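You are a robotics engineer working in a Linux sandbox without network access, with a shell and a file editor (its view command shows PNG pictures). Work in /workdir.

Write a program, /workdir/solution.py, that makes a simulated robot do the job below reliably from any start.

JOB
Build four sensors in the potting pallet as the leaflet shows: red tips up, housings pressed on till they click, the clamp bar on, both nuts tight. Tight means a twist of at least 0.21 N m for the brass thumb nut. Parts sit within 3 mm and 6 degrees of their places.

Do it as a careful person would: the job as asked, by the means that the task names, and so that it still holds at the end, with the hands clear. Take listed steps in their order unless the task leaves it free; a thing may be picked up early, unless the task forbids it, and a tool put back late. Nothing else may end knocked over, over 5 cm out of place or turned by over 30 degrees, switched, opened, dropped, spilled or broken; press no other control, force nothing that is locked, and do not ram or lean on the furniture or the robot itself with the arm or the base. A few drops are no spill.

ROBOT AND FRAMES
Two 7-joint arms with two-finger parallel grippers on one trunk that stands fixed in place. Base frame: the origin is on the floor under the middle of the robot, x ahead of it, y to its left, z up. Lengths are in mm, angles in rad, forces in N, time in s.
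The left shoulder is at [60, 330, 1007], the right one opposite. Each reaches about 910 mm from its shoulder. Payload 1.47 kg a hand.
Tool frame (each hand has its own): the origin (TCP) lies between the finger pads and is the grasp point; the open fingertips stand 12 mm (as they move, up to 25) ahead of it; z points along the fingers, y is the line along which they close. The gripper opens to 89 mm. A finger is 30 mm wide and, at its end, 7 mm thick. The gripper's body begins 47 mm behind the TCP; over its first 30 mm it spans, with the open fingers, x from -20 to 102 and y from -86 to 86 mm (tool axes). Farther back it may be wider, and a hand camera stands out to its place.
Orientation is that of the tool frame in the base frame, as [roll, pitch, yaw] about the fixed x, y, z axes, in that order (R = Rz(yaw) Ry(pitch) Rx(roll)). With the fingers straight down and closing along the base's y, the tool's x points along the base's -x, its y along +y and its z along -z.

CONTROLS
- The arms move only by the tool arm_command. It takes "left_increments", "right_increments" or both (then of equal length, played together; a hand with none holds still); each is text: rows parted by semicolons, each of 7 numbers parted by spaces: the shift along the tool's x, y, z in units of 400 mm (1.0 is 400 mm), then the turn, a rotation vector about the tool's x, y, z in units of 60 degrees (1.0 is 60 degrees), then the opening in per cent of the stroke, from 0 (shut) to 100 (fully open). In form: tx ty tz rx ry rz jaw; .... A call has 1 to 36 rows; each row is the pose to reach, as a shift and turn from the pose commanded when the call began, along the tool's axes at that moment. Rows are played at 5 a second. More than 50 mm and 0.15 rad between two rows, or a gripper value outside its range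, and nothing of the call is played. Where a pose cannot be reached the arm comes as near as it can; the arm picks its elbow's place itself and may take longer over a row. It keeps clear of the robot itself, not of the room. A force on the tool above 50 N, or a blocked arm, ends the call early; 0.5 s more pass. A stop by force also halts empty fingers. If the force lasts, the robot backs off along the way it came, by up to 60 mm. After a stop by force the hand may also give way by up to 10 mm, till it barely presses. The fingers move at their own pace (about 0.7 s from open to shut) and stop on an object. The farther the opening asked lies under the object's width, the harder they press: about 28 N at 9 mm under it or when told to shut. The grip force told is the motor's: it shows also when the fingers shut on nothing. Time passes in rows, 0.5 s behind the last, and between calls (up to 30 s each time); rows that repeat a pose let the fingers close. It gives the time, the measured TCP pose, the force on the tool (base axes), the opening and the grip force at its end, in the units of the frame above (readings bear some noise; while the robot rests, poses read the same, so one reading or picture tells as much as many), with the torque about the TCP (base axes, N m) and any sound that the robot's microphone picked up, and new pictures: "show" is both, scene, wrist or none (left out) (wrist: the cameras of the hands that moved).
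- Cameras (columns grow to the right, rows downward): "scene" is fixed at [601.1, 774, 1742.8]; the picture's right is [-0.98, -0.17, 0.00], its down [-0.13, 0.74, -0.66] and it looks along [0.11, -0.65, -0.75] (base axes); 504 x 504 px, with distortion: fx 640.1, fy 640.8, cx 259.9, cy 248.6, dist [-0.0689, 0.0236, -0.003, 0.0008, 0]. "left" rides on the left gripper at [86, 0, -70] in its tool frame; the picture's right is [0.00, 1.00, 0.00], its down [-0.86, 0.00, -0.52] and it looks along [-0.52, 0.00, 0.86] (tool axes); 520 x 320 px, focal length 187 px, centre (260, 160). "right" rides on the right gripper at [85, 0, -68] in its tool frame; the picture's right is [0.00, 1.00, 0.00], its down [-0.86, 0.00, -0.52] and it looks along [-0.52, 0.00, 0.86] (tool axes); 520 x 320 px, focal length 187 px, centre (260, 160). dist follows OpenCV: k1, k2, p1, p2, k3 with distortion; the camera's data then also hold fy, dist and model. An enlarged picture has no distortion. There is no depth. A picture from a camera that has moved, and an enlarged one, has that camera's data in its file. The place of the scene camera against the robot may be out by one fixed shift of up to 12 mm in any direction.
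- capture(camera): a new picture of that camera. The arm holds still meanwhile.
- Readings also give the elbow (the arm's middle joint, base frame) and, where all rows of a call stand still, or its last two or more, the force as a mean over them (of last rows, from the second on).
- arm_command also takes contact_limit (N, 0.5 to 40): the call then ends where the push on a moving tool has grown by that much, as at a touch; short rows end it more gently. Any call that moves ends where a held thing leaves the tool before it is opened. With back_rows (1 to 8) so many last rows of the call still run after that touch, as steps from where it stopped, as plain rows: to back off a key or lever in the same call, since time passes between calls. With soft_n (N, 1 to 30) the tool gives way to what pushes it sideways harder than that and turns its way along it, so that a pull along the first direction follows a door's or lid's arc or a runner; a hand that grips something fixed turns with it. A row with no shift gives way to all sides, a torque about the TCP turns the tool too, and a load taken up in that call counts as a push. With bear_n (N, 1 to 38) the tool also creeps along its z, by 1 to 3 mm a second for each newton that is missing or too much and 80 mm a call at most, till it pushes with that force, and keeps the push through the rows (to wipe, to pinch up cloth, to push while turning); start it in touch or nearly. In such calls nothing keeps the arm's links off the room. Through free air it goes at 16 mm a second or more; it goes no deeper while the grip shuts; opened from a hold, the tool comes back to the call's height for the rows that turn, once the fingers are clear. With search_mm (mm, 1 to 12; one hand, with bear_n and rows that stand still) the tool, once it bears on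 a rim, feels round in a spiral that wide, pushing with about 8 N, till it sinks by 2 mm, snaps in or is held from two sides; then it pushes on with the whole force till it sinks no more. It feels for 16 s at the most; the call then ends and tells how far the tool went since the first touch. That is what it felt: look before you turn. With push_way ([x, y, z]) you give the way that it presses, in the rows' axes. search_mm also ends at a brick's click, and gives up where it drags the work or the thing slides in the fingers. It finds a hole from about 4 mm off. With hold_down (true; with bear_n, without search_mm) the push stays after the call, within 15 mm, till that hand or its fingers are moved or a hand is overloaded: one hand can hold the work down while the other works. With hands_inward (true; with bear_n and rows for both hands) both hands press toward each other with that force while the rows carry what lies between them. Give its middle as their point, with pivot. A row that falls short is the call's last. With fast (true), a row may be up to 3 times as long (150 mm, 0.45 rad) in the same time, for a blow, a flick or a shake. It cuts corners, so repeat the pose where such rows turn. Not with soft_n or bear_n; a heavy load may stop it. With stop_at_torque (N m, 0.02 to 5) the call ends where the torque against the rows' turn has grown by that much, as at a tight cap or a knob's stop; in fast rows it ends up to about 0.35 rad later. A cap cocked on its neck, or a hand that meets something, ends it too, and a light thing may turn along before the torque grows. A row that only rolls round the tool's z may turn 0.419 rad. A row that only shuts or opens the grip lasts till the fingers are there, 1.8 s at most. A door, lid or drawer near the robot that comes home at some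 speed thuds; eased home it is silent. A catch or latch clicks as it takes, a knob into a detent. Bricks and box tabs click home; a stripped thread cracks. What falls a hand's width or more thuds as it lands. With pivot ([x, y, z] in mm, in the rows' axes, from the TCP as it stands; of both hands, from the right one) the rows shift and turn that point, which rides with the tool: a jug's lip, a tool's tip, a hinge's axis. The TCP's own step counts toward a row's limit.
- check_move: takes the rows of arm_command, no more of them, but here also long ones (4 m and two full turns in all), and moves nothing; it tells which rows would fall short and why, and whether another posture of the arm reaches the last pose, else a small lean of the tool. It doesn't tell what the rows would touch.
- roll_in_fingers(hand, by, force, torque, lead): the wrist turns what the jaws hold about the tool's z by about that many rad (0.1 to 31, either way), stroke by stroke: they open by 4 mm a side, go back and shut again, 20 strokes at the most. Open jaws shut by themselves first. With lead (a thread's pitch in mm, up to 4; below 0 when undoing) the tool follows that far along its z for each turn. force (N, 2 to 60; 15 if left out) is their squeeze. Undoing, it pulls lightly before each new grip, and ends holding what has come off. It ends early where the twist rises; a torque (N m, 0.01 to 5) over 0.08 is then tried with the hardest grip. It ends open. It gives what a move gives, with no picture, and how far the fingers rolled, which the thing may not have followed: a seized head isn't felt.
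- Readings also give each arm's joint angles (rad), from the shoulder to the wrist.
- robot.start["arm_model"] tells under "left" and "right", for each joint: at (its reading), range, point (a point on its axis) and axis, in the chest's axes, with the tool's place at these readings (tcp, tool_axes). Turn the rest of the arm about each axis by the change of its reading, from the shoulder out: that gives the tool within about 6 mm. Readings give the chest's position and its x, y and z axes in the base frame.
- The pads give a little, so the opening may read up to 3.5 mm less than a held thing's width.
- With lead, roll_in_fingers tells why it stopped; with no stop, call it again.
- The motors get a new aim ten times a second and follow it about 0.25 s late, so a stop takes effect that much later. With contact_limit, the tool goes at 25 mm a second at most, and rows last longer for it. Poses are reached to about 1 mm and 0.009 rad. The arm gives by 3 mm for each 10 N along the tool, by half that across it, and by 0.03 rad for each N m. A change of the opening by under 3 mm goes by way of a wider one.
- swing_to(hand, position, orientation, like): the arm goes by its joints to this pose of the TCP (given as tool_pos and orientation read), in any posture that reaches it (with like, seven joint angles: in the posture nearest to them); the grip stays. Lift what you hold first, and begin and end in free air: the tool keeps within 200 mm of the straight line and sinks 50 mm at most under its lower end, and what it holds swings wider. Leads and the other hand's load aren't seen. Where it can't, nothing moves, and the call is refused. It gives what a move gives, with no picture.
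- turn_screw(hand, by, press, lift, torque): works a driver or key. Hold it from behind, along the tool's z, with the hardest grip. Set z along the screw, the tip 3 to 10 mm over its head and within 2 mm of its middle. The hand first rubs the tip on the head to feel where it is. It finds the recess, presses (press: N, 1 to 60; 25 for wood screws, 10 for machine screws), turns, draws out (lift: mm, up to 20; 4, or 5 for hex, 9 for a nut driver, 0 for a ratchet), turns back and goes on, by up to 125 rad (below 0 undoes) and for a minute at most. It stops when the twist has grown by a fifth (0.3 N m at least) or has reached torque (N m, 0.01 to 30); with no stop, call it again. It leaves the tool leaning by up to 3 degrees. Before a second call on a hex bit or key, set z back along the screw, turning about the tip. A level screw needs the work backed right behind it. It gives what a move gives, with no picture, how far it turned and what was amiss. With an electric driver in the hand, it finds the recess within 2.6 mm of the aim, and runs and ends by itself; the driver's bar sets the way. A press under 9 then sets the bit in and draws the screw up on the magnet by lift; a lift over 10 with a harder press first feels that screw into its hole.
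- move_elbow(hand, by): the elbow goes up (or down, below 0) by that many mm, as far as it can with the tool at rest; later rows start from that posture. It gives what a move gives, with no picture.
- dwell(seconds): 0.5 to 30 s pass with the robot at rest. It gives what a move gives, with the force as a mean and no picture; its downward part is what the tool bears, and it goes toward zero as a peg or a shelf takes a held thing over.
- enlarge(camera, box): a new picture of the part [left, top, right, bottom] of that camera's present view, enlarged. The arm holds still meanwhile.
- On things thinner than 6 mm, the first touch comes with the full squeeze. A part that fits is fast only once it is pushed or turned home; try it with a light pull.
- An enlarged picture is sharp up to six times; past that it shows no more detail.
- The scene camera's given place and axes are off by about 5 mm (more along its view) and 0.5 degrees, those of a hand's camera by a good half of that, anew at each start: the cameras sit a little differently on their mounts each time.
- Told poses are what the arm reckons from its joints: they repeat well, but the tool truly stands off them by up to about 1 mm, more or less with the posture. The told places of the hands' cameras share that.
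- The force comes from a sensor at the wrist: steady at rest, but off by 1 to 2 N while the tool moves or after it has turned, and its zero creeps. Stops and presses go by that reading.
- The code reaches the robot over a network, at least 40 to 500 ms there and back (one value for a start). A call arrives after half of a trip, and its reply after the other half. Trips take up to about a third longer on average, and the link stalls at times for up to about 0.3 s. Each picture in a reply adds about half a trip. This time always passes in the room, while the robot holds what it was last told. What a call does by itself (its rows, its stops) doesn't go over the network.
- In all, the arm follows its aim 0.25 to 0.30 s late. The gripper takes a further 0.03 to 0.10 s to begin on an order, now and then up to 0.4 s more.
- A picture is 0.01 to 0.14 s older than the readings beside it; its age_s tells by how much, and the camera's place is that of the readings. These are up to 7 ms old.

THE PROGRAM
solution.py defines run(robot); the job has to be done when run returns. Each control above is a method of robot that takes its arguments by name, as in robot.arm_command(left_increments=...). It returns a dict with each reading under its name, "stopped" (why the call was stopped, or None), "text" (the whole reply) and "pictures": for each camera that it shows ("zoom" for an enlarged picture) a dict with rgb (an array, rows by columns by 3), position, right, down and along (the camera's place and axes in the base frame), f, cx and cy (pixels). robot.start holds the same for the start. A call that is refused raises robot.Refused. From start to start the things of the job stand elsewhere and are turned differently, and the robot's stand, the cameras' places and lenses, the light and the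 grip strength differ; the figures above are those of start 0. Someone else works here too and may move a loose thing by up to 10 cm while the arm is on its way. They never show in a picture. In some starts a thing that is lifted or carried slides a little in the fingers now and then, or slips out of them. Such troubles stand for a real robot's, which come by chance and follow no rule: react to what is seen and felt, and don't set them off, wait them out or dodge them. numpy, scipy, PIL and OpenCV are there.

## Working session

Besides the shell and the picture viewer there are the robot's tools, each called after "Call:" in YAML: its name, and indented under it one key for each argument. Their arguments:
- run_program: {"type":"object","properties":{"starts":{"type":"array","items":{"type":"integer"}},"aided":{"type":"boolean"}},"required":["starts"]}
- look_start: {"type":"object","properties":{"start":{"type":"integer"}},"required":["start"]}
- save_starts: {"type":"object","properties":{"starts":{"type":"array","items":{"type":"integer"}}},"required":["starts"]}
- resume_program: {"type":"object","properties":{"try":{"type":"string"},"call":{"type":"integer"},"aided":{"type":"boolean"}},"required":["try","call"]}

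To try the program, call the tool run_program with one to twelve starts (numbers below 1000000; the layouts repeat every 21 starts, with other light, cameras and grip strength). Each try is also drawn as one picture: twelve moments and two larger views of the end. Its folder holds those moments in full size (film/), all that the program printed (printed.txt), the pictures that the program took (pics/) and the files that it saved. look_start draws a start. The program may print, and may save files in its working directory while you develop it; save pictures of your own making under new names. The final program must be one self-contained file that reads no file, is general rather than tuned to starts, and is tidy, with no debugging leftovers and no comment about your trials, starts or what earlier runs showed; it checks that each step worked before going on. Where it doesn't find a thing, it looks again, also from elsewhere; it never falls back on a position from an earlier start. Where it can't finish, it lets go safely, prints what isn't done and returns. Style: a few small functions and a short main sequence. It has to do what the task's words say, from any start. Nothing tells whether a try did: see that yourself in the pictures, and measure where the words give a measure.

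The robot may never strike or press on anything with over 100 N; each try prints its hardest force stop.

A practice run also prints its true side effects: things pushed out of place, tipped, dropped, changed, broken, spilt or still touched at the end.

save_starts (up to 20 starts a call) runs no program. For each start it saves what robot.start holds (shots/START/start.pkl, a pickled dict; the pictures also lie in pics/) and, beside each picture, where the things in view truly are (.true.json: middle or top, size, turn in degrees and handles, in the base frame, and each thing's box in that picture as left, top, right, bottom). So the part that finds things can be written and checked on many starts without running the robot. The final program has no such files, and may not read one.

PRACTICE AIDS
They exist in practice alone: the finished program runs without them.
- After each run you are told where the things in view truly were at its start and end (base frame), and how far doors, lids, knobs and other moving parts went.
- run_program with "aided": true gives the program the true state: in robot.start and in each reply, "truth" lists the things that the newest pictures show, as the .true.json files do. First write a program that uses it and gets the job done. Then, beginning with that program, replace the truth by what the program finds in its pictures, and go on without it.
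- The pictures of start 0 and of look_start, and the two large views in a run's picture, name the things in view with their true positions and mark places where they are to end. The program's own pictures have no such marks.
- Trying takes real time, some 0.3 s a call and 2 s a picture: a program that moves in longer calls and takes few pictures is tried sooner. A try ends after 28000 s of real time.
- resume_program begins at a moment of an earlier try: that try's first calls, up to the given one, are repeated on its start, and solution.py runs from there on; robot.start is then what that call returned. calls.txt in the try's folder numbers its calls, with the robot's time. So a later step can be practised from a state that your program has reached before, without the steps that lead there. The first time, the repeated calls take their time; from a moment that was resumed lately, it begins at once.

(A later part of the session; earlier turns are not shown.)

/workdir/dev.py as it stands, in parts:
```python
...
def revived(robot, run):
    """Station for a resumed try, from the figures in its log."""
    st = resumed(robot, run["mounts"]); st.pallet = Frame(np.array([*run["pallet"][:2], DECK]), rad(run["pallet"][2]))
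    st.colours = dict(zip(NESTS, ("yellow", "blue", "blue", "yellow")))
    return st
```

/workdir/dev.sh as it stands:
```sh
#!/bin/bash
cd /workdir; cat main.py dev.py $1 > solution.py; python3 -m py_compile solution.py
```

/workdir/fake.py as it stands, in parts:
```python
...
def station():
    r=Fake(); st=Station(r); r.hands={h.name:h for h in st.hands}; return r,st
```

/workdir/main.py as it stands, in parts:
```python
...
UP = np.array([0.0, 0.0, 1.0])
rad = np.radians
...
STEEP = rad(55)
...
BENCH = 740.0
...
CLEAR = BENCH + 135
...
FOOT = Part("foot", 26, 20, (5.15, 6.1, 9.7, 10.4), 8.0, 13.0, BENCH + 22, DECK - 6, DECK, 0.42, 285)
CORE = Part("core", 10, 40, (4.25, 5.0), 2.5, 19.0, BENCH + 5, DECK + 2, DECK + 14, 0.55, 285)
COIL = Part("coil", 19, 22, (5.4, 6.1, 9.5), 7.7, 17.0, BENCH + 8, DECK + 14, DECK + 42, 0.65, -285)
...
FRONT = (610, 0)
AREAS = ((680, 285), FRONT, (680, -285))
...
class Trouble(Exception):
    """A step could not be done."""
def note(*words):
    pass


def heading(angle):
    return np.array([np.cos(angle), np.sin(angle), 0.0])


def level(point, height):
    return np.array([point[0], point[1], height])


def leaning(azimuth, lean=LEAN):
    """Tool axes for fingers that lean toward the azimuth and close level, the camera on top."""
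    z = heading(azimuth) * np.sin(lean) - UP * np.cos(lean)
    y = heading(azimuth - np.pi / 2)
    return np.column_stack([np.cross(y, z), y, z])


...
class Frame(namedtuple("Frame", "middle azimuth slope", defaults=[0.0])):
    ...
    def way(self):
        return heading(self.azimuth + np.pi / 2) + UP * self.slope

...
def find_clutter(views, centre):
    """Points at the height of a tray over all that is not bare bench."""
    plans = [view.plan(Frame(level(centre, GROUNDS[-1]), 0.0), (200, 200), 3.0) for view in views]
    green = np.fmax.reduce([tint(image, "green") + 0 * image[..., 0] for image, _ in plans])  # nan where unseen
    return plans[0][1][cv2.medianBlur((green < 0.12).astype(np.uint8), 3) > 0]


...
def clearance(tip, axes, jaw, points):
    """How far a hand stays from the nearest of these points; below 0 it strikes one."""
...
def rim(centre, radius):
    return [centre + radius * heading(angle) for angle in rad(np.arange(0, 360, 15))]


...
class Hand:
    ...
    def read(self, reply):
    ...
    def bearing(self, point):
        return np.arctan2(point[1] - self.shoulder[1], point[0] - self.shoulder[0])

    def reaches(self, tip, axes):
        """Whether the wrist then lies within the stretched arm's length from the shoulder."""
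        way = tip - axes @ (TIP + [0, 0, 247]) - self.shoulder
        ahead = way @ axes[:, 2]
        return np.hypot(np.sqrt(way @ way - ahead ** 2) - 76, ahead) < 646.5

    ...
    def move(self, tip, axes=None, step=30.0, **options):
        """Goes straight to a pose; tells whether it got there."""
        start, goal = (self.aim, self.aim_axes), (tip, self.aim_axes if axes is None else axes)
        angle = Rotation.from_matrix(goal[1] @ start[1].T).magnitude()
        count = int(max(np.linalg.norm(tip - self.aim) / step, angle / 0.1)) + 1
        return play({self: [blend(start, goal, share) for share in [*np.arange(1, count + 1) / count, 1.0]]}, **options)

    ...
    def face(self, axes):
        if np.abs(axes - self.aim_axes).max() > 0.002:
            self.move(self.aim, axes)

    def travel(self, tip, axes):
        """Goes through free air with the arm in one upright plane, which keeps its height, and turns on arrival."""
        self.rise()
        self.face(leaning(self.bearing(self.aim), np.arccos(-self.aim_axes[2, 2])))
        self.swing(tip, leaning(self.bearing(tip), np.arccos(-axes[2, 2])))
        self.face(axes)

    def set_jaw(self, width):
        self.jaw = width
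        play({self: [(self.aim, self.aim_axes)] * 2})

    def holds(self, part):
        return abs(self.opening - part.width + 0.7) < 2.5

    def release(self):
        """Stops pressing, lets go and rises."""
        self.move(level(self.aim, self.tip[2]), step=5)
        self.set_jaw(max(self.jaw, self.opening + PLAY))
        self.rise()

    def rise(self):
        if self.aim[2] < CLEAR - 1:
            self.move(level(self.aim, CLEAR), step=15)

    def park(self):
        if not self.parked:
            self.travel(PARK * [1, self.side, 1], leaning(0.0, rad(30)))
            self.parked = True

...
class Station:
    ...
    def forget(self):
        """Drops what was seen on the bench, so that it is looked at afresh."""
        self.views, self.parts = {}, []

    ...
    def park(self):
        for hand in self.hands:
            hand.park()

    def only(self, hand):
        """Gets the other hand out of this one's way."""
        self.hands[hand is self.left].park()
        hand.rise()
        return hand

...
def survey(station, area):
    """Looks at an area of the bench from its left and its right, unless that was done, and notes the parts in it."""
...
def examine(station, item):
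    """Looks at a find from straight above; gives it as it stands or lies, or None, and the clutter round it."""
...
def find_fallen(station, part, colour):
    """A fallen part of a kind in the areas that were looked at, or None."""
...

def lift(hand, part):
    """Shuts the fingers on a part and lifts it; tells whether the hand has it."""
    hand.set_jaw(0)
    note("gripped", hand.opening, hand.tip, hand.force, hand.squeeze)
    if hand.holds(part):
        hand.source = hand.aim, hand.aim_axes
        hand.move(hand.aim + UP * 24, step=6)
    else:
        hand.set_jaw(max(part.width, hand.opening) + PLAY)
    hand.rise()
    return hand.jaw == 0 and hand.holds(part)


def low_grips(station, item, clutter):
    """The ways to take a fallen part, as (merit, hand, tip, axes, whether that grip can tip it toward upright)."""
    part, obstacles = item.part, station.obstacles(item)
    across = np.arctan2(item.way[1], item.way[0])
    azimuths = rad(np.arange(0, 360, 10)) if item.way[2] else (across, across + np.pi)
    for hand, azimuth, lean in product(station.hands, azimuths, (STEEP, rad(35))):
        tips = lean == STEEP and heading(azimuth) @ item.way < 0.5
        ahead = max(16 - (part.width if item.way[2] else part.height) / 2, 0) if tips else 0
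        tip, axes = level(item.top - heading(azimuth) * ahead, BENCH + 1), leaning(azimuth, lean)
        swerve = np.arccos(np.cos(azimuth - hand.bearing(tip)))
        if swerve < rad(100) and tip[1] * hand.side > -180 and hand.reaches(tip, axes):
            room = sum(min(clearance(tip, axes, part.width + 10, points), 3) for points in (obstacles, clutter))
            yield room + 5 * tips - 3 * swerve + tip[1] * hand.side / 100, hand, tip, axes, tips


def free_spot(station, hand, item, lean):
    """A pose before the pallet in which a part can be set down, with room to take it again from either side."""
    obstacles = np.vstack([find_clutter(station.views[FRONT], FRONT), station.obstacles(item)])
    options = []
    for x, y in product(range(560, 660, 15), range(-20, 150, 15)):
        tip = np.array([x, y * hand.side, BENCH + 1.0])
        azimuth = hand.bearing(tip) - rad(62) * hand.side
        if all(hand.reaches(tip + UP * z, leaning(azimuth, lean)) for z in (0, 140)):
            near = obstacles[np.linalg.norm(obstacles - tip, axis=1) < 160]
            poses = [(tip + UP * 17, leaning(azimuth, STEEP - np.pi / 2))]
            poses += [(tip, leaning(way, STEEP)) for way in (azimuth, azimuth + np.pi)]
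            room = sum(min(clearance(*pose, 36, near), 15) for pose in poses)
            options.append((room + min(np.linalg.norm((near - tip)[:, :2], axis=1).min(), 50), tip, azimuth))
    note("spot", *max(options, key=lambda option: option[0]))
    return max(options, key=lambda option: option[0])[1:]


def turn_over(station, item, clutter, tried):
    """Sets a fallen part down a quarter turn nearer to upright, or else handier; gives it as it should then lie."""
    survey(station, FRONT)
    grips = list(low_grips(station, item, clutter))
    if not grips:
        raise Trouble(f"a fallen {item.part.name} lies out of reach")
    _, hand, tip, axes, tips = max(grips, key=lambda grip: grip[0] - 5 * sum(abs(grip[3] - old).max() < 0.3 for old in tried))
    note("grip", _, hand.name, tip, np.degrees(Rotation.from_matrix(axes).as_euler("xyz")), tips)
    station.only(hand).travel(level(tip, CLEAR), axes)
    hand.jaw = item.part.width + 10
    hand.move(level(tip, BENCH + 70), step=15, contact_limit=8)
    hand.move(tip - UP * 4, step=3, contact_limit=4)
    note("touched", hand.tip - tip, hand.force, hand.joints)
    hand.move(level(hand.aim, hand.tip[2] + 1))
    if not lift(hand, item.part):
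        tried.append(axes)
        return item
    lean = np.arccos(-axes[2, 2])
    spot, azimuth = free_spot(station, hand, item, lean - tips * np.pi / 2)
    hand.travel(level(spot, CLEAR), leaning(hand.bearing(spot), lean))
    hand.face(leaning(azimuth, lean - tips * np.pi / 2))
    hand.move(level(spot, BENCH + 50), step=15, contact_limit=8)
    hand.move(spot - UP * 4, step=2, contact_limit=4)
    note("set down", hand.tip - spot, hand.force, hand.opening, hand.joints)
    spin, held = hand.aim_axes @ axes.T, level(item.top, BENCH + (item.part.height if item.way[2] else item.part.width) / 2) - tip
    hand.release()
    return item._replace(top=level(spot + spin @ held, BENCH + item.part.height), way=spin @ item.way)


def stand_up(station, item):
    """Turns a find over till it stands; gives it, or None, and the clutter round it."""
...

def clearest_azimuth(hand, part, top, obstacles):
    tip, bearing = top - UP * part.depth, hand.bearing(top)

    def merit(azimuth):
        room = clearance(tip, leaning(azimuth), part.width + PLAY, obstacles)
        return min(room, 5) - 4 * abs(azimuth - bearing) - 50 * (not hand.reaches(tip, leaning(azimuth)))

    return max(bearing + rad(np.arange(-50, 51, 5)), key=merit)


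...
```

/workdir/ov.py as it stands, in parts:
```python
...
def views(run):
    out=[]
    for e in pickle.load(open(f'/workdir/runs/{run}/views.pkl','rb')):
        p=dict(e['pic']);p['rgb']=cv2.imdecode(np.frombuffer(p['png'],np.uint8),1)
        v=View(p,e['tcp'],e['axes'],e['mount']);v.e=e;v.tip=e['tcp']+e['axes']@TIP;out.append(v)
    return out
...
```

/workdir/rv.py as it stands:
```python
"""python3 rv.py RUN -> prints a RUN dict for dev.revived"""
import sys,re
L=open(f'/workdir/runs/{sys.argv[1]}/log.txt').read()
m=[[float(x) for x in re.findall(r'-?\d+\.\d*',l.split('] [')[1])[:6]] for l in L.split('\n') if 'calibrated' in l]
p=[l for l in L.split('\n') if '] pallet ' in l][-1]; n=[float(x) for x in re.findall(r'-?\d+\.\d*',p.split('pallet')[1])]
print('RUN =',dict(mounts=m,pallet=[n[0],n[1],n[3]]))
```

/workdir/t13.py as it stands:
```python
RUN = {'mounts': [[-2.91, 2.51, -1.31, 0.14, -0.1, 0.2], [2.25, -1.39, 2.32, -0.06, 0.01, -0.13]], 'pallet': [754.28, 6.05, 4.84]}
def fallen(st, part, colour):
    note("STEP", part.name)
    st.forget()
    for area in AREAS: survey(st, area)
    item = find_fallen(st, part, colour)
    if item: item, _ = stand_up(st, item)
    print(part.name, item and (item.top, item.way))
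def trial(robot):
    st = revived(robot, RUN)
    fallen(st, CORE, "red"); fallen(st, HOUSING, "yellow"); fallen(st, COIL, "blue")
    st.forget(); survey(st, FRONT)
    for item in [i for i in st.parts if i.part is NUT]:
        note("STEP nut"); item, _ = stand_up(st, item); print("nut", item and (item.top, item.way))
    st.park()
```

```bash
cd /workdir && cut -c1-200 runs/026_start4/log.txt | grep -v survey | head -60
```

```text
[0 t0 v-1] STEP core
[18 t448 v5] fallen? 0.41 [562.95  44.79 780.  ] [-0.94  0.34  0.  ]
[22 t463 v6] examine core [562.95  44.79 780.  ] [0. 0. 0.] -> 0.50 [563.07  45.01 780.  ] [-0.95  0.31  0.  ] standing 0.26
[25 t466 v7] examine core [563.07  45.01 780.  ] [-0.95  0.31  0.  ] -> 0.51 [562.5   44.42 780.  ] [-0.95  0.31  0.  ] standing 0.25
[25 t466 v7] grip 10.84 left [562.5   44.42 741.  ] [180. -55. -18.] True
[29 t479 v7] touched [ 0.46  0.72 -0.8 ] [ 0.4 -0.3  0.1] [ 0.49  0.77  0.21  2.33  0.43 -0.97 -0.19]
[31 t481 v7] gripped 9.90 [563.06  44.94 741.4 ] [ 0.3 -0.3  0. ] 27.80
[33 t485 v7] spot 64.48 [605.  55. 741.] -1.55
[38 t501 v7] set down [ 0.02  0.62 18.62] [-0.2  0.2  0.5] 9.90 [ 0.73  1.17 -0.11  0.82 -0.36  1.55 -0.81]
[45 t512 v8] examine core [605.09  51.   780.  ] [-0. -0.  1.] -> 0.50 [605.08  52.01 780.  ] [0. 0. 1.] standing 0.50
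[45 t512 v8] STEP housing
[61 t543 v14] fallen? 0.37 [ 631.92 -124.52  791.  ] [0.94 0.34 0.  ]
[64 t556 v15] examine housing [ 631.92 -124.52  791.  ] [0. 0. 0.] -> 0.44 [ 634.82 -122.12  791.  ] [0.95 0.31 0.  ] standing 0.06
[67 t559 v16] examine housing [ 634.82 -122.12  791.  ] [0.95 0.31 0.  ] -> 0.44 [ 634.72 -122.36  791.  ] [0.95 0.31 0.  ] standing 0.06
Traceback (most recent call last):
  File "solution.py", line 1303, in run
    (globals().get("trial") or _run)(_Spy(robot))
    ~~~~~~~~~~~~~~~~~~~~~~~~~~~~~~~~^^^^^^^^^^^^^
  File "solution.py", line 1329, in trial
    fallen(st, CORE, "red"); fallen(st, HOUSING, "yellow"); fallen(st, COIL, "blue")
                             ~~~~~~^^^^^^^^^^^^^^^^^^^^^^^
  File "solution.py", line 1325, in fallen
    if item: item, _ = stand_up(st, item)
                       ~~~~~~~~^^^^^^^^^^
  File "solution.py", line 985, in stand_up
    item = turn_over(station, item, clutter, tried)
  File "solution.py", line 952, in turn_over
    grips = list(low_grips(station, item, clutter))
  File "solution.py", line 928, in low_grips
    room = sum(min(clearance(tip, axes, part.width + 10, points), 3) for points in (obstacles, clutter))
  File "solution.py", line 928, in <genexpr>
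    room = sum(min(clearance(tip, axes, part.width + 10, points), 3) for points in (obstacles, clutter))
                   ~~~~~~~~~^^^^^^^^^^^^^^^^^^^^^^^^^^^^^^^^^^^^
  File "solution.py", line 361, in clearance
    return (np.linalg.norm(np.maximum(gaps, 0), axis=-1) + np.minimum(gaps.max(-1), 0)).min()
           ~~~~~~~~~~~~~~~~~~~~~~~~~~~~~~~~~~~~~~~~~~~~~~~~~~~~~~~~~~~~~~~~~~~~~~~~~~~~~~~~^^
ValueError: zero-size array to reduction operation minimum which has no identity
```

```bash
cd /workdir && sed -i 's/np.minimum(gaps.max(-1), 0)).min()/np.minimum(gaps.max(-1), 0)).min(initial=99)/' main.py && ./dev.sh t13.py
```

```text
(no output)
```

Call:
resume_program:
  try: "024_start4"
  call: 229

```text
start 4: the program ran to its end; ended at 1066 s after 286 calls; force stops 0; side effects: pot foot2 on the floor; picture: runs/027_start4/film.png
truly, at the start (base frame, mm): potting pallet middle [754.0, 6.0, 784.0], turned -85.0 degrees; sensor foot middle [674.0, 350.0, 772.0], turned -91.0 degrees; red-tipped core middle [616.0, 351.0, 765.0], turned -91.0 degrees; yellow coil middle [706.0, -286.0, 759.0], turned -87.0 degrees; sensor foot middle [673.0, 306.0, 772.0], turned -91.0 degrees; red-tipped core middle [615.0, 307.0, 765.0], turned -91.0 degrees; blue coil middle [704.0, -242.0, 759.0], turned -87.0 degrees; sensor foot middle [672.0, 262.0, 772.0], turned -91.0 degrees; red-tipped core middle [614.0, 263.0, 765.0], turned -91.0 degrees; blue coil middle [711.0, -374.0, 759.0], turned -87.0 degrees; sensor foot middle [671.0, 218.0, 772.0], turned -91.0 degrees; red-tipped core middle [613.0, 219.0, 765.0], turned -91.0 degrees; yellow coil middle [709.0, -330.0, 759.0], turned -87.0 degrees; clamp bar middle [850.0, 0.0, 756.0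], turned -90.0 degrees; yellow sensor housing middle [769.0, -371.0, 773.0], turned -87.0 degrees; blue sensor housing middle [767.0, -327.0, 773.0], turned -87.0 degrees
truly, at the end (base frame, mm): potting pallet middle [754.0, 6.0, 784.0], turned -85.0 degrees; sensor foot middle [668.0, 350.0, 772.0], turned -97.0 degrees; red-tipped core middle [616.0, 351.0, 765.0], turned -91.0 degrees; yellow coil middle [699.0, -286.0, 759.0], turned -113.0 degrees; sensor foot middle [673.0, 306.0, 772.0], turned -91.0 degrees; red-tipped core middle [605.0, 51.0, 760.0], turned -175.0 degrees; blue coil middle [705.0, -51.0, 749.0], turned -25.0 degrees; red-tipped core middle [614.0, 263.0, 765.0], turned -91.0 degrees; blue coil middle [711.0, -374.0, 759.0], turned -87.0 degrees; sensor foot middle [671.0, 218.0, 772.0], turned -91.0 degrees; red-tipped core middle [613.0, 219.0, 765.0], turned -91.0 degrees; yellow coil middle [709.0, -330.0, 759.0], turned -87.0 degrees; clamp bar middle [850.0, 0.0, 756.0], turned -90.0 degrees; yellow sensor housing middle [769.0, -371.0, 773.0], turned -87.0 degrees; blue sensor housing middle [767.0, -327.0, 773.0], turned -87.0 degrees; blue sensor housing middle [764.0, -283.0, 773.0], turned -87.0 degrees
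core (array([605.05,  50.81, 780.  ]), array([0., 0., 1.]))
housing (array([560.08,  57.92, 791.  ]), array([0., 0., 1.]))
coil None
nut (array([608.23, 113.04, 754.  ]), array([0., 0., 1.]))
nut (array([ 623.02, -117.3 ,  754.  ]), array([0., 0., 1.]))
```

```bash
cd /workdir && cut -c1-200 runs/027_start4/log.txt | grep -v survey | tail -n +10 | head -70
```

```text
[45 t510 v8] examine core [605.09  51.   780.  ] [-0. -0.  1.] -> 0.50 [605.05  50.81 780.  ] [0. 0. 1.] standing 0.50
[45 t510 v8] STEP housing
[61 t541 v14] fallen? 0.37 [ 631.38 -114.99  791.  ] [0.94 0.34 0.  ]
[64 t556 v15] examine housing [ 631.38 -114.99  791.  ] [0. 0. 0.] -> 0.44 [ 634.72 -122.34  791.  ] [0.95 0.31 0.  ] standing 0.06
[67 t559 v16] examine housing [ 634.72 -122.34  791.  ] [0.95 0.31 0.  ] -> 0.44 [ 634.54 -122.06  791.  ] [0.95 0.31 0.  ] standing 0.06
[67 t559 v16] grip 7.12 right [ 634.54 -122.06  741.  ] [180. -55.  18.] False
[71 t572 v16] touched [ 0.04  0.96 -0.47] [-0.1 -0.2  0.1] [ 0.38  0.78 -0.    2.27  0.06 -0.85 -0.01]
[73 t574 v16] gripped 25.20 [ 634.39 -121.03  741.73] [-0.1  0.1  0.1] 28.10
[75 t578 v16] spot 75.26 [650. -55. 741.] 1.52
[80 t594 v16] set down [-0.01  0.41  0.35] [ 0.  -0.1  0.5] 25.20 [-0.78  1.72  1.38  1.64 -0.92  0.72 -1.08]
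[87 t604 v17] examine housing [650. -55. 791.] [ 0.05  1.   -0.  ] -> 0.42 [650.86 -55.06 791.  ] [0. 1. 0.] standing 0.08
[87 t604 v17] grip 5.95 left [650.86 -55.06 741.  ] [-180.  -55.  -90.] True
[92 t622 v17] touched [ 0.18  0.33 -1.05] [0.2 0.2 0.7] [-0.39  1.4   1.09  1.51 -0.23  0.48 -1.4 ]
[94 t624 v17] gripped 25.50 [651.02 -54.93 740.95] [-0.1  0.1  0. ] 28.30
[96 t628 v17] spot 62.79 [560.  70. 741.] -1.56
[101 t645 v17] set down [ 0.03 -0.58 24.32] [ 0.   0.  -0.2] 25.50 [ 0.76  0.92 -0.09  1.26 -0.39  1.4  -0.72]
[108 t657 v18] examine housing [560.11  58.   791.  ] [ 0. -0.  1.] -> 0.38 [560.08  57.92 791.  ] [0. 0. 1.] standing 0.38
[108 t657 v18] STEP coil
[124 t690 v24] fallen? 0.15 [695.45 -45.79 762.  ] [0.5  0.87 0.  ]
[127 t707 v25] examine coil [695.45 -45.79 762.  ] [0. 0. 0.] -> 0.31 [704.28 -49.24 762.  ] [-0.59 -0.81  0.  ] standing 0.06
[130 t710 v26] examine coil [704.28 -49.24 762.  ] [-0.59 -0.81  0.  ] -> 0.31 [704.44 -49.36 762.  ] [-0.59 -0.81  0.  ] standing 0.06
[130 t710 v26] grip -1.71 right [701.5  -53.41 741.  ] [180. -55.  54.] True
[134 t723 v26] touched [-0.61 -0.29 12.68] [-0.6  0.1 -0.1] [-0.49  1.2   0.82  1.77 -0.95 -0.16 -0.26]
[136 t726 v26] gripped 0.00 [702.59 -52.9  758.14] [-0.3 -0.1  3.7] 21.90
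[142 t734 v27] examine coil [704.44 -49.36 762.  ] [-0.59 -0.81  0.  ] -> 0.30 [705.4  -48.57 762.  ] [-0.59 -0.81  0.  ] standing 0.06
[142 t734 v27] grip -1.41 right [702.46 -52.62 741.  ] [180. -55.  54.] True
[146 t747 v27] touched [-0.73  0.21 14.93] [-1.2 -0.5  0.1] [-0.5   1.2   0.84  1.77 -0.94 -0.15 -0.26]
[148 t750 v27] gripped 0.00 [702.7  -52.01 758.64] [ 0.  -0.1  2.6] 22.30
[154 t758 v28] examine coil [705.4  -48.57 762.  ] [-0.59 -0.81  0.  ] -> 0.32 [703.46 -48.74 762.  ] [-0.5  -0.87  0.  ] standing 0.06
[154 t758 v28] grip -2.74 right [700.96 -53.07 741.  ] [180. -55.  60.] True
[158 t771 v28] touched [-0.32  0.13 14.43] [-0.9 -0.2  0.6] [-0.62  1.36  1.02  1.74 -0.97  0.05 -0.47]
[160 t774 v28] gripped 0.00 [701.43 -52.89 758.56] [-0.1 -0.1  3.6] 22.10
[166 t782 v29] examine coil [703.46 -48.74 762.  ] [-0.5  -0.87  0.  ] -> 0.32 [705.99 -49.72 762.  ] [-0.41 -0.91  0.  ] standing 0.06
[166 t782 v29] grip -3.11 right [703.96 -54.29 741.  ] [180. -55.  66.] True
[170 t796 v29] touched [ 0.43  0.65 19.59] [-0.4  0.1  0.9] [-0.68  1.47  1.16  1.69 -0.89  0.24 -0.7 ]
[172 t798 v29] gripped 0.00 [704.22 -53.77 761.56] [-0.1  0.1 -0.3] 22.60
[178 t808 v30] examine coil [705.99 -49.72 762.  ] [-0.41 -0.91  0.  ] -> 0.32 [706.21 -49.77 762.  ] [-0.41 -0.91  0.  ] standing 0.06
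[178 t808 v30] grip -2.89 right [704.17 -54.34 741.  ] [180. -55.  66.] True
[182 t821 v30] touched [-0.08  0.51 19.58] [0.2 0.5 0.9] [-0.69  1.48  1.17  1.69 -0.92  0.25 -0.69]
[184 t823 v30] gripped 0.00 [703.96 -54.27 761.15] [0.3 0.2 0. ] 22.80
[190 t833 v31] examine coil [706.21 -49.77 762.  ] [-0.41 -0.91  0.  ] -> 0.32 [706.37 -49.85 762.  ] [-0.41 -0.91  0.  ] standing 0.06
[190 t833 v31] grip -2.71 right [704.34 -54.41 741.  ] [180. -55.  66.] True
[194 t846 v31] touched [ 0.13  0.35 19.68] [0.  0.2 0.5] [-0.68  1.47  1.16  1.69 -0.89  0.25 -0.71]
[196 t848 v31] gripped 0.00 [704.42 -54.04 761.68] [-0.1  0.1  0. ] 22.20
[202 t857 v32] examine coil [706.37 -49.85 762.  ] [-0.41 -0.91  0.  ] -> 0.32 [706.11 -49.73 762.  ] [-0.41 -0.91  0.  ] standing 0.06
[202 t857 v32] grip -2.99 right [704.08 -54.3  741.  ] [180. -55.  66.] True
[206 t870 v32] touched [ 0.06  0.32 19.46] [ 0.1 -0.2  0.6] [-0.68  1.47  1.16  1.7  -0.9   0.24 -0.7 ]
[208 t873 v32] gripped 0.00 [704.04 -53.88 761.76] [-0.1  0.4 -0.5] 22.30
[214 t882 v33] examine coil [706.11 -49.73 762.  ] [-0.41 -0.91  0.  ] -> 0.32 [706.35 -49.83 762.  ] [-0.41 -0.91  0.  ] standing 0.06
[214 t882 v33] grip -2.74 right [704.31 -54.4  741.  ] [180. -55.  66.] True
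[218 t894 v33] touched [ 0.12  0.11 19.6 ] [-0.1 -0.2  1. ] [-0.69  1.48  1.17  1.69 -0.9   0.25 -0.72]
[220 t896 v33] gripped 0.00 [704.53 -54.39 761.6 ] [ 0.1 -0.1 -0.5] 19.70
[229 t911 v35] STEP nut
[232 t923 v36] examine nut [608.37 112.58 754.  ] [0. 0. 1.] -> 0.75 [608.23 113.04 754.  ] [0. 0. 1.] standing 0.75
[234 t932 v36] hub [-0.17 -0.36  0.31] [ 0.2 -0.1  0. ]
[235 t935 v36] STEP nut
[238 t938 v37] examine nut [579.84   2.77 754.  ] [0. 0. 1.] -> 0.71 [579.88   3.4  754.  ] [0. 0. 1.] standing 0.71
[240 t948 v37] hub [-0.21 -0.12 -3.88] [0.1 0.1 0.7]
[241 t950 v37] grip 10.84 right [578.15   2.4  741.  ] [180. -55.  30.] True
[246 t966 v37] touched [-0.11 -0.17 -0.32] [-0.1 -0.2  0.5] [ 0.62  0.78 -0.02  2.25  0.08 -0.85  0.01]
[248 t968 v37] gripped 27.90 [578.03   2.05 741.48] [ 0.2 -0.2 -0.2] 27.90
[250 t972 v37] spot 95 [ 620. -130.  741.] 1.43
[255 t989 v37] set down [-0.19 -0.25 16.72] [-0.1 -0.3  0.4] 27.90 [ 0.52  1.07  0.08  1.   -0.52  1.51 -0.71]
[262 t1001 v38] examine nut [ 620.87 -124.06  754.  ] [-0.15 -0.99 -0.  ] -> 0.34 [ 624.41 -123.83  754.  ] [-0.1  -0.99  0.  ] standing 0.01
[262 t1001 v38] grip 8.94 right [ 623.47 -132.78  741.  ] [180. -55.  84.] True
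[266 t1016 v38] touched [-0.04  0.04 -0.7 ] [ 0.1 -0.2  0.2] [-0.15  1.28  0.14  1.03 -2.17 -1.1   0.99]
[268 t1018 v38] gripped 26.70 [ 623.54 -132.94  741.5 ] [0.3 0.1 0.1] 28.20
[270 t1022 v38] spot 95 [ 620. -130.  741.] 1.43
[275 t1040 v38] set down [-0.05  0.31 16.73] [-0.1 -0.1  0.6] 26.70 [ 0.51  1.08  0.09  0.98 -0.53  1.53 -0.71]
[282 t1052 v39] examine nut [ 621.89 -117.14  754.  ] [ 0. -0.  1.] -> 0.77 [ 623.02 -117.3   754.  ] [0. 0. 1.] standing 0.77
```

```bash
cd /workdir && python3 - <<'E'
s=open('main.py').read()
def rep(a,b,n=1):
    global s
    assert s.count(a)==n,(s.count(a),a)
    s=s.replace(a,b)
rep('''    def holds(self, part):
        return abs(self.opening - part.width + 0.7) < 2.5
''','''    def holds(self, part, anyhow=False):
        """Whether the opening fits the part, taken across its width or else anyhow."""
        sizes = [part.width, *([part.height, np.hypot(part.width, part.height)] if anyhow else [])]
        return min(sizes) - 3.2 < self.opening < max(sizes) + 1.8
''')
a=s.index('def lift(');b=s.index('def free_spot(')
s=s[:a]+'''def lift(hand, part, anyhow=False):
    """Shuts the fingers on a part and lifts it; tells whether the hand has it."""
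    jaw = hand.jaw
    hand.set_jaw(0)
    note("gripped", hand.opening, hand.tip, hand.force, hand.squeeze)
    if hand.holds(part, anyhow):
        hand.source = hand.aim, hand.aim_axes
        hand.move(hand.aim + UP * 24, step=6)
    else:
        hand.set_jaw(jaw)
    hand.rise()
    return hand.jaw == 0 and hand.holds(part, anyhow)


# tips: whether the grip serves to tip the part a quarter turn toward upright; others only move it.
Grip = namedtuple("Grip", "merit hand tip axes jaw tips")


def low_grips(station, item, clutter):
    """The ways to take a fallen part."""
    part, obstacles = item.part, np.vstack([station.obstacles(item), clutter])
    azimuths = np.arctan2(item.way[1], item.way[0]) + rad(np.arange(0, 360, 10))
    for hand, azimuth, lean in product(station.hands, azimuths, (STEEP, rad(35))):
        askew = abs(heading(azimuth + np.pi / 2) @ item.way)
        tips = lean == STEEP and askew < 0.1 and heading(azimuth) @ item.way < 0.5
        ahead = max(16 - (part.width if item.way[2] else part.height) / 2, 0) if tips else 0
        tip, axes = level(item.top - heading(azimuth) * ahead, BENCH + 1), leaning(azimuth, lean)
        jaw = askew * part.height + np.sqrt(abs(1 - askew ** 2)) * part.width + 9
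        swerve = np.arccos(np.cos(azimuth - hand.bearing(tip)))
        if swerve < rad(100) and tip[1] * hand.side > -180 and hand.reaches(tip, axes):
            room = min(clearance(tip, axes, jaw, obstacles), 3)
            yield Grip(2 * room + 6 * tips - 3 * swerve - jaw / 5 + tip[1] * hand.side / 100, hand, tip, axes, jaw, tips)


'''+s[b:]
rep('''    _, hand, tip, axes, tips = max(grips, key=lambda grip: grip[0] - 5 * sum(abs(grip[3] - old).max() < 0.3 for old in tried))
''','''    _, hand, tip, axes, jaw, tips = max(
        grips, key=lambda grip: grip.merit - 7 * sum(abs(grip.axes - old).max() < 0.25 for old in tried))
''')
rep("    hand.jaw = item.part.width + 10\n","    hand.jaw = jaw\n")
rep("if not lift(hand, item.part):","if not lift(hand, item.part, anyhow=True):")
open('main.py','w').write(s)
E
cat > tr.py <<'E'
def fallen(st, part, colour):
    note("STEP", part.name)
    st.forget()
    for area in AREAS: survey(st, area)
    item = find_fallen(st, part, colour)
    if item: item, _ = stand_up(st, item)
    print(part.name, item and (item.top, item.way))
E
(python3 rv.py 024_start4; cat tr.py; cat <<'E'
def trial(robot):
    st = revived(robot, RUN)
    fallen(st, COIL, "blue")
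    st.park()
E
) > t13.py; ./dev.sh t13.py
```

```text
(no output)
```

Call:
resume_program:
  try: "024_start4"
  call: 229

```text
start 4: the program ran to its end; ended at 540 s after 58 calls; force stops 0; side effects: pot foot2 on the floor; picture: runs/028_start4/film.png
truly, at the start (base frame, mm): potting pallet middle [754.0, 6.0, 784.0], turned -85.0 degrees; sensor foot middle [674.0, 350.0, 772.0], turned -91.0 degrees; red-tipped core middle [616.0, 351.0, 765.0], turned -91.0 degrees; yellow coil middle [706.0, -286.0, 759.0], turned -87.0 degrees; sensor foot middle [673.0, 306.0, 772.0], turned -91.0 degrees; red-tipped core middle [615.0, 307.0, 765.0], turned -91.0 degrees; blue coil middle [704.0, -242.0, 759.0], turned -87.0 degrees; sensor foot middle [672.0, 262.0, 772.0], turned -91.0 degrees; red-tipped core middle [614.0, 263.0, 765.0], turned -91.0 degrees; blue coil middle [711.0, -374.0, 759.0], turned -87.0 degrees; sensor foot middle [671.0, 218.0, 772.0], turned -91.0 degrees; red-tipped core middle [613.0, 219.0, 765.0], turned -91.0 degrees; yellow coil middle [709.0, -330.0, 759.0], turned -87.0 degrees; clamp bar middle [850.0, 0.0, 756.0], turned -90.0 degrees; yellow sensor housing middle [769.0, -371.0, 773.0], turned -87.0 degrees; blue sensor housing middle [767.0, -327.0, 773.0], turned -87.0 degrees
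truly, at the end (base frame, mm): potting pallet middle [754.0, 6.0, 784.0], turned -85.0 degrees; sensor foot middle [668.0, 350.0, 772.0], turned -97.0 degrees; red-tipped core middle [616.0, 351.0, 765.0], turned -91.0 degrees; yellow coil middle [699.0, -286.0, 759.0], turned -113.0 degrees; sensor foot middle [673.0, 306.0, 772.0], turned -91.0 degrees; red-tipped core middle [562.0, 44.0, 745.0], turned -108.0 degrees; blue coil middle [589.0, 27.0, 751.0], turned 99.0 degrees; red-tipped core middle [614.0, 263.0, 765.0], turned -91.0 degrees; blue coil middle [711.0, -374.0, 759.0], turned -87.0 degrees; sensor foot middle [671.0, 218.0, 772.0], turned -91.0 degrees; red-tipped core middle [613.0, 219.0, 765.0], turned -91.0 degrees; yellow coil middle [709.0, -330.0, 759.0], turned -87.0 degrees; clamp bar middle [850.0, 0.0, 756.0], turned -90.0 degrees; yellow sensor housing middle [769.0, -371.0, 773.0], turned -87.0 degrees; blue sensor housing middle [767.0, -327.0, 773.0], turned -87.0 degrees; blue sensor housing middle [764.0, -283.0, 773.0], turned -87.0 degrees
coil None
```

```bash
cd /workdir && cut -c1-170 runs/028_start4/log.txt | grep -v survey | head -40; (python3 rv.py 024_start12; cat tr.py; cat <<'E'
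def trial(robot):
    st = revived(robot, RUN)
    fallen(st, FOOT, "grey"); fallen(st, CORE, "red")
    st.park()
E
) > t13.py; ./dev.sh t13.py
```

```text
[0 t0 v-1] STEP coil
[18 t448 v5] fallen? 0.17 [694.7  -45.13 762.  ] [0.5  0.87 0.  ]
[21 t463 v6] examine coil [694.7  -45.13 762.  ] [0. 0. 0.] -> 0.32 [704.14 -49.03 762.  ] [-0.59 -0.81  0.  ] standing 0.06
[24 t466 v7] examine coil [704.14 -49.03 762.  ] [-0.59 -0.81  0.  ] -> 0.32 [704.78 -49.49 762.  ] [-0.59 -0.81  0.  ] standing 0.05
[24 t466 v7] grip -7.52 right [701.85 -53.54 741.  ] [180. -55.  54.] True
[28 t479 v7] touched [-0.6   0.08 12.78] [-1.6 -0.4 -0.1] [-0.5   1.2   0.83  1.77 -0.96 -0.16 -0.25]
[30 t481 v7] gripped 0.00 [703.09 -53.   758.44] [-0.6 -0.4  3.4] 21.90
[36 t490 v8] examine coil [704.78 -49.49 762.  ] [-0.59 -0.81  0.  ] -> 0.32 [704.05 -48.11 762.  ] [-0.59 -0.81  0.  ] standing 0.05
[36 t490 v8] grip -7.00 right [704.05 -48.11 741.  ] [180. -55.   4.] False
[40 t503 v8] touched [ 0.16  0.44 -0.58] [0.1 0.4 0.5] [ 0.93  1.   -0.41  1.83  0.61 -0.48  0.11]
[42 t506 v8] gripped 28.80 [704.11 -47.79 741.72] [0.  0.2 0.5] 28.20
[44 t510 v8] spot 84.87 [650.  20. 741.] 1.62
[46 t514 v8]   >> swing_to heard: thud
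[47 t514 v8]   >> arm_command stopped in row 1 (right hand): the held thing left the tool; the commanded pose is now the measured one
[49 t525 v8] set down [ 0.49 -1.   -0.37] [0.  0.3 0.8] 0.00 [ 0.51  0.88  0.04  1.98  0.03 -0.68 -0.05]
[57 t537 v9] examine coil [650.    20.03 762.  ] [-0.16 -0.99  0.  ] -> -0.00 [631.05   1.08 762.  ] [0. 0. 1.] standing -0.00
```

Call:
resume_program:
  try: "024_start12"
  call: 230

```text
start 12: the program ran to its end; ended at 1084 s after 228 calls; force stops 0; side effects: pot nut1 on the floor; picture: runs/029_start12/film.png
truly, at the start (base frame, mm): potting pallet middle [732.0, 13.0, 784.0], turned -84.0 degrees; sensor foot middle [681.0, 334.0, 772.0], turned -88.0 degrees; red-tipped core middle [623.0, 332.0, 765.0], turned -88.0 degrees; yellow coil middle [580.0, -245.0, 759.0], turned -96.0 degrees; sensor foot middle [682.0, 290.0, 772.0], turned -88.0 degrees; red-tipped core middle [625.0, 288.0, 765.0], turned -88.0 degrees; blue coil middle [584.0, -201.0, 759.0], turned -96.0 degrees; sensor foot middle [684.0, 246.0, 772.0], turned -88.0 degrees; red-tipped core middle [626.0, 244.0, 765.0], turned -88.0 degrees; blue coil middle [571.0, -333.0, 759.0], turned -96.0 degrees; sensor foot middle [685.0, 202.0, 772.0], turned -88.0 degrees; red-tipped core middle [627.0, 200.0, 765.0], turned -88.0 degrees; yellow coil middle [575.0, -289.0, 759.0], turned -96.0 degrees; clamp bar middle [839.0, -58.0, 756.0], turned -90.0 degrees; yellow sensor housing middle [629.0, -338.0, 773.0], turned -96.0 degrees; blue sensor housing middle [633.0, -295.0, 773.0], turned -96.0 degrees
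truly, at the end (base frame, mm): potting pallet middle [732.0, 13.0, 784.0], turned -84.0 degrees; sensor foot middle [681.0, 333.0, 772.0], turned -88.0 degrees; red-tipped core middle [623.0, 331.0, 765.0], turned -88.0 degrees; yellow coil middle [580.0, -245.0, 759.0], turned -96.0 degrees; sensor foot middle [679.0, 287.0, 772.0], turned -64.0 degrees; red-tipped core middle [624.0, 287.0, 765.0], turned -88.0 degrees; blue coil middle [609.0, -47.0, 750.0], turned -1.0 degrees; sensor foot middle [684.0, 245.0, 772.0], turned -88.0 degrees; red-tipped core middle [634.0, 115.0, 759.0], turned 91.0 degrees; blue coil middle [571.0, -333.0, 759.0], turned -96.0 degrees; sensor foot middle [560.0, -44.0, 750.0], turned -118.0 degrees; red-tipped core middle [627.0, 199.0, 765.0], turned -88.0 degrees; yellow coil middle [569.0, -288.0, 759.0], turned -115.0 degrees; clamp bar middle [839.0, -58.0, 756.0], turned -90.0 degrees; yellow sensor housing middle [601.0, -94.0, 765.0], turned -80.0 degrees; blue sensor housing middle [633.0, -295.0, 773.0], turned -96.0 degrees
foot (array([560.08, -43.28, 760.  ]), array([0., 0., 1.]))
core None
```

```bash
cd /workdir && cut -c1-170 runs/029_start12/log.txt | grep -v survey | head -50
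```

```text
[0 t0 v-1] STEP foot
[18 t507 v5] fallen? 0.31 [589.67 110.78 760.  ] [-0. -0. -1.]
[22 t530 v6] examine foot [589.67 110.78 760.  ] [0. 0. 0.] -> 0.33 [597.7  108.62 760.  ] [-0. -1.  0.] standing 0.16
[25 t534 v7] examine foot [597.7  108.62 760.  ] [-0. -1.  0.] -> 0.32 [597.82 108.77 760.  ] [-0. -1.  0.] standing 0.15
[25 t534 v7] grip 1.29 right [597.82 102.77 741.  ] [180. -55.  90.] True
[30 t554 v7] touched [-0.4  -0.1  -0.27] [ 0.3 -0.1  0.6] [-0.45  1.62  1.27  1.62 -0.9   0.46 -0.92]
[32 t556 v7] gripped 25.90 [597.48 102.38 741.43] [ 0.1 -0.2 -0.3] 28.20
[34 t561 v7] spot 41.02 [560. -55. 741.] 1.58
[39 t579 v7] set down [ 0.04 -0.57 19.03] [0.1 0.3 0.3] 25.90 [ 0.63  0.97  0.14  1.19 -0.56  1.46 -0.65]
[46 t592 v8] examine foot [559.83 -43.   760.  ] [ 0. -0.  1.] -> 0.68 [560.08 -43.28 760.  ] [0. 0. 1.] standing 0.68
[46 t592 v8] STEP core
[63 t633 v14] fallen? 0.33 [605.56  13.25 780.  ] [ 0.77 -0.64  0.  ]
[67 t654 v15] examine core [605.56  13.25 780.  ] [0. 0. 0.] -> 0.47 [604.66   9.48 780.  ] [ 0.87 -0.5   0.  ] standing 0.26
[70 t658 v16] examine core [604.66   9.48 780.  ] [ 0.87 -0.5   0.  ] -> 0.48 [604.4    9.35 780.  ] [ 0.87 -0.5   0.  ] standing 0.25
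[70 t658 v16] grip -1.34 left [604.4    9.35 741.  ] [180. -55. -50.] False
[74 t673 v16] touched [-0.17 -0.35 -1.62] [ 0.3 -0.2  0.5] [-0.14  0.92  0.53  2.15 -0.42 -0.62 -0.39]
[76 t676 v16] gripped 27.70 [604.46   9.22 740.68] [0.3 0.1 0.2] 27.50
[78 t680 v16] spot 64.99 [635. 115. 741.] -1.44
[83 t698 v16] set down [-0.49 -0.11  0.09] [0.2 0.1 0.8] 27.70 [-0.98  1.71  1.34  1.81 -0.95  0.68 -1.04]
[90 t710 v17] examine core [635. 115. 780.] [ 0.46 -0.89 -0.  ] -> 0.46 [642.02 114.09 780.  ] [ 0.1  -0.99  0.  ] standing 0.24
[90 t710 v17] grip -2.78 left [642.02 114.09 741.  ] [180. -35. -24.] False
[94 t725 v17] touched [ 0.07 -0.03 -3.5 ] [-0.3  0.   0.4] [ 0.28  0.63  0.03  2.12 -0.23 -0.23  0.11]
[96 t728 v17] gripped 27.40 [642.32 113.65 739.3 ] [-0.2  0.4  2.3] 27.70
[98 t732 v17] spot 64.99 [635. 115. 741.] -1.44
[103 t749 v17] set down [-0.07 -0.6  -0.39] [-0.3 -0.2  0.2] 27.40 [-0.58  0.97  0.91  1.84 -0.22  0.47 -1.24]
[110 t762 v18] examine core [635. 115. 780.] [-0.79 -0.61 -0.  ] -> 0.45 [639.58 115.58 780.  ] [ 0.21 -0.98  0.  ] standing 0.24
[110 t762 v18] grip -1.83 left [639.58 115.58 741.  ] [180. -35. -48.] False
[114 t777 v18] touched [-0.    0.04 -1.51] [-0.1  0.   0.4] [-0.31  0.74  0.62  2.08 -0.1  -0.04 -0.66]
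[116 t779 v18] gripped 24.80 [640.47 114.79 742.3 ] [ 0.8 -0.9  2.7] 27.70
[118 t784 v18] spot 64.99 [635. 115. 741.] -1.44
[123 t802 v18] set down [ 0.41 -0.83  2.1 ] [ 0.3 -0.1  0.3] 24.50 [-0.58  0.97  0.91  1.84 -0.22  0.48 -1.24]
[130 t814 v19] examine core [635. 115. 780.] [-0.38 -0.92 -0.  ] -> 0.44 [634.13 117.82 780.  ] [-0.21 -0.98  0.  ] standing 0.25
[130 t814 v19] grip -2.66 left [634.13 117.82 741.  ] [180. -35. -82.] False
[134 t830 v19] touched [ 0.15  0.25 -0.71] [0.2 0.  0.4] [-0.58  0.96  0.89  1.85 -0.2   0.47 -1.25]
[136 t833 v19] gripped 24.80 [634.63 117.22 742.7 ] [ 0.2 -1.3  2.4] 27.90
[138 t838 v19] spot 64.99 [635. 115. 741.] -1.44
[143 t857 v19] set down [-0.4   0.02  2.1 ] [ 0.4 -0.3  0.5] 24.50 [-0.59  0.97  0.91  1.84 -0.21  0.48 -1.25]
[150 t871 v20] examine core [635. 115. 780.] [-0.22 -0.98 -0.  ] -> 0.44 [633.98 117.27 780.  ] [-0.21 -0.98  0.  ] standing 0.25
[150 t871 v20] grip -2.47 left [633.98 117.27 741.  ] [180. -35. -82.] False
[154 t888 v20] touched [ 0.    0.22 -0.5 ] [0.  0.1 0.3] [-0.59  0.97  0.91  1.85 -0.22  0.47 -1.24]
[156 t890 v20] gripped 24.80 [634.23 116.79 742.6 ] [ 0.1 -1.7  2.2] 28.60
[158 t895 v20] spot 64.99 [635. 115. 741.] -1.44
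[163 t914 v20] set down [-0.39 -0.94  2.11] [0.1 0.  0.4] 24.50 [-0.59  0.97  0.91  1.84 -0.22  0.48 -1.24]
[170 t926 v21] examine core [635. 115. 780.] [-0.22 -0.98 -0.  ] -> 0.43 [634.09 117.73 780.  ] [-0.21 -0.98  0.  ] standing 0.24
[170 t926 v21] grip -2.94 left [634.09 117.73 741.  ] [180. -35. -22.] False
[174 t940 v21] touched [-0.    0.03 -3.6 ] [0.4 0.1 1.3] [ 0.33  0.61 -0.04  2.16 -0.26 -0.25  0.2 ]
[176 t943 v21] gripped 40.30 [634.42 117.44 738.5 ] [-0.1 -0.2  2. ] 27.70
[178 t948 v21] spot 64.99 [635. 115. 741.] -1.44
[183 t965 v21] set down [-0.13 -0.63 -1.1 ] [0.1 0.1 0.6] 40.00 [-0.58  0.97  0.9   1.85 -0.22  0.47 -1.24]
[190 t979 v22] examine core [635. 115. 780.] [-0.95 -0.3   0.  ] -> 0.46 [635.1  112.75 780.  ] [-0.98 -0.21  0.  ] standing 0.25
```

```bash
cd /workdir && python3 - <<'E'
s=open('main.py').read()
def rep(a,b,n=1):
    global s
    assert s.count(a)==n,(s.count(a),a)
    s=s.replace(a,b)
rep('''    def holds(self, part, anyhow=False):
        """Whether the opening fits the part, taken across its width or else anyhow."""
        sizes = [part.width, *([part.height, np.hypot(part.width, part.height)] if anyhow else [])]
        return min(sizes) - 3.2 < self.opening < max(sizes) + 1.8
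''','''    def holds(self, part):
        return abs(self.opening - part.width + 0.7) < 2.5
''')
a=s.index('def lift(');b=s.index('def clearest_azimuth(')
s=s[:a]+'''def lift(hand, part):
    """Shuts the fingers on a part and lifts it; tells whether the hand has it."""
    jaw = hand.jaw
    hand.set_jaw(0)
    note("gripped", hand.opening, hand.tip, hand.force, hand.squeeze)
    if hand.holds(part):
        hand.source = hand.aim, hand.aim_axes
        hand.move(hand.aim + UP * 24, step=6)
    else:
        hand.set_jaw(jaw)
    hand.rise()
    return hand.jaw == 0 and hand.holds(part)


# use: a grip serves to "tip" a part a quarter turn toward upright, to "carry" it, or only to "drag" it.
Grip = namedtuple("Grip", "merit hand tip axes jaw use")


def low_grips(station, item, clutter):
    """The ways to take a fallen part."""
    part, obstacles = item.part, station.obstacles(item)
    azimuths = np.arctan2(item.way[1], item.way[0]) + rad(np.arange(0, 360, 10))
    for hand, azimuth, lean in product(station.hands, azimuths, (STEEP, rad(35))):
        askew = abs(heading(azimuth + np.pi / 2) @ item.way)
        use = "drag" if askew > 0.1 else "tip" if lean == STEEP and heading(azimuth) @ item.way < 0.5 else "carry"
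        ahead = max(16 - (part.width if item.way[2] else part.height) / 2, 0) * (use == "tip")
        tip, axes = level(item.top - heading(azimuth) * ahead, BENCH + 1), leaning(azimuth, lean)
        jaw = askew * part.height + np.sqrt(abs(1 - askew ** 2)) * part.width + 9
        swerve = np.arccos(np.cos(azimuth - hand.bearing(tip)))
        if swerve < rad(100) and tip[1] * hand.side > -180 and hand.reaches(tip, axes):
            rooms = [clearance(tip, axes, jaw, points) for points in (obstacles, clutter)]
            merit = {"tip": 12, "carry": 6, "drag": 0}[use] + sum(min(room, 3) - 10 * (room < 0) for room in rooms)
            yield Grip(merit - 3 * swerve + tip[1] * hand.side / 100, hand, tip, axes, jaw, use)


def drag(hand, obstacles):
    """Draws what lies between the fingers a little way along the bench, into the open; gives that way."""
    start, jaw = hand.aim, hand.jaw
    hand.set_jaw(0)
    hand.move(max(rim(start, 35), key=lambda goal: min(np.linalg.norm(obstacles - goal, axis=1).min(), 50)
                  - 0.1 * np.linalg.norm(goal[:2] - FRONT)), step=4, contact_limit=5)
    note("dragged", hand.aim - start, hand.opening)
    hand.set_jaw(jaw)
    hand.rise()
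    return level(hand.aim - start, 0)


def free_spot(station, hand, item, lean):
    """A pose before the pallet in which a part can be set down, with room to take it again from either side."""
    obstacles = np.vstack([find_clutter(station.views[FRONT], FRONT), station.obstacles(item)])
    options = []
    for x, y in product(range(575, 660, 15), range(-20, 150, 15)):
        tip = np.array([x, y * hand.side, BENCH + 1.0])
        azimuth = hand.bearing(tip) - rad(62) * hand.side
        if all(hand.reaches(tip + UP * z, leaning(azimuth, lean)) for z in (0, 140)):
            distances = np.linalg.norm((obstacles - tip)[:, :2], axis=1)
            poses = [(tip + UP * 17, leaning(azimuth, STEEP - np.pi / 2))]
            poses += [(tip, leaning(way, STEEP)) for way in (azimuth, azimuth + np.pi)]
            room = sum(min(clearance(*pose, 36, obstacles[distances < 160]), 15) for pose in poses)
            options.append((room + min(distances.min(), 50), tip, azimuth))
    note("spot", *max(options, key=lambda option: option[0]))
    return max(options, key=lambda option: option[0])[1:]


def set_down(station, item, grip):
    """Carries a fallen part to a free spot and sets it down, tipped if the grip allows; gives it as it should lie."""
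    hand, part, lean = grip.hand, item.part, np.arccos(-grip.axes[2, 2])
    goal_lean = lean - np.pi / 2 * (grip.use == "tip")
    spot, azimuth = free_spot(station, hand, item, goal_lean)
    hand.travel(level(spot, CLEAR), leaning(hand.bearing(spot), lean))
    hand.face(leaning(azimuth, goal_lean))
    hand.move(level(spot, BENCH + 50), step=15, contact_limit=8)
    hand.move(spot - UP * 4, step=2, contact_limit=4)
    note("set down", hand.tip - spot, hand.force, hand.opening, hand.joints)
    hand.release()
    spin = leaning(azimuth, goal_lean) @ grip.axes.T
    held = level(item.top, BENCH + (part.height if item.way[2] else part.width) / 2) - grip.tip
    return item._replace(top=level(spot + spin @ held, BENCH + part.height), way=np.round(spin @ item.way, 3))


def turn_over(station, item, clutter, failed):
    """Takes a fallen part one step nearer to standing; gives it as it should then lie."""
    survey(station, FRONT)
    grip = max(low_grips(station, item, clutter), default=None,
               key=lambda grip: grip.merit - 8 * sum(abs(grip.axes - axes).max() < 0.25 for axes in failed))
    if not grip:
        raise Trouble(f"a fallen {item.part.name} lies out of reach")
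    note("grip", grip.merit, grip.hand.name, grip.tip, np.degrees(Rotation.from_matrix(grip.axes).as_euler("xyz")), grip.use)
    hand = station.only(grip.hand)
    hand.travel(level(grip.tip, CLEAR), grip.axes)
    hand.jaw = grip.jaw
    hand.move(level(grip.tip, BENCH + 70), step=15, contact_limit=8)
    hand.move(grip.tip - UP * 4, step=3, contact_limit=4)
    note("touched", hand.tip - grip.tip, hand.force, hand.joints)
    hand.move(level(hand.aim, hand.tip[2] + 1))
    if grip.use != "drag" and lift(hand, item.part):
        return set_down(station, item, grip)
    failed.append(grip.axes)
    if grip.use == "drag":
        return item._replace(top=item.top + drag(hand, np.vstack([station.obstacles(item), clutter])))
    return item


def stand_up(station, item):
    """Turns a find over till it stands; gives it, or None, and the clutter round it."""
    failed = []
    for _ in range(8):
        item, clutter = examine(station, item)
        if not item or item.way[2] > 0:
            return item, clutter
        item = turn_over(station, item, clutter, failed)
    return None, None


'''+s[b:]
open('main.py','w').write(s)
E
(python3 rv.py 024_start4; cat tr.py; cat <<'E'
def trial(robot):
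    st = revived(robot, RUN)
    fallen(st, COIL, "blue")
    st.park()
E
) > t13.py; ./dev.sh t13.py
```

```text
(no output)
```

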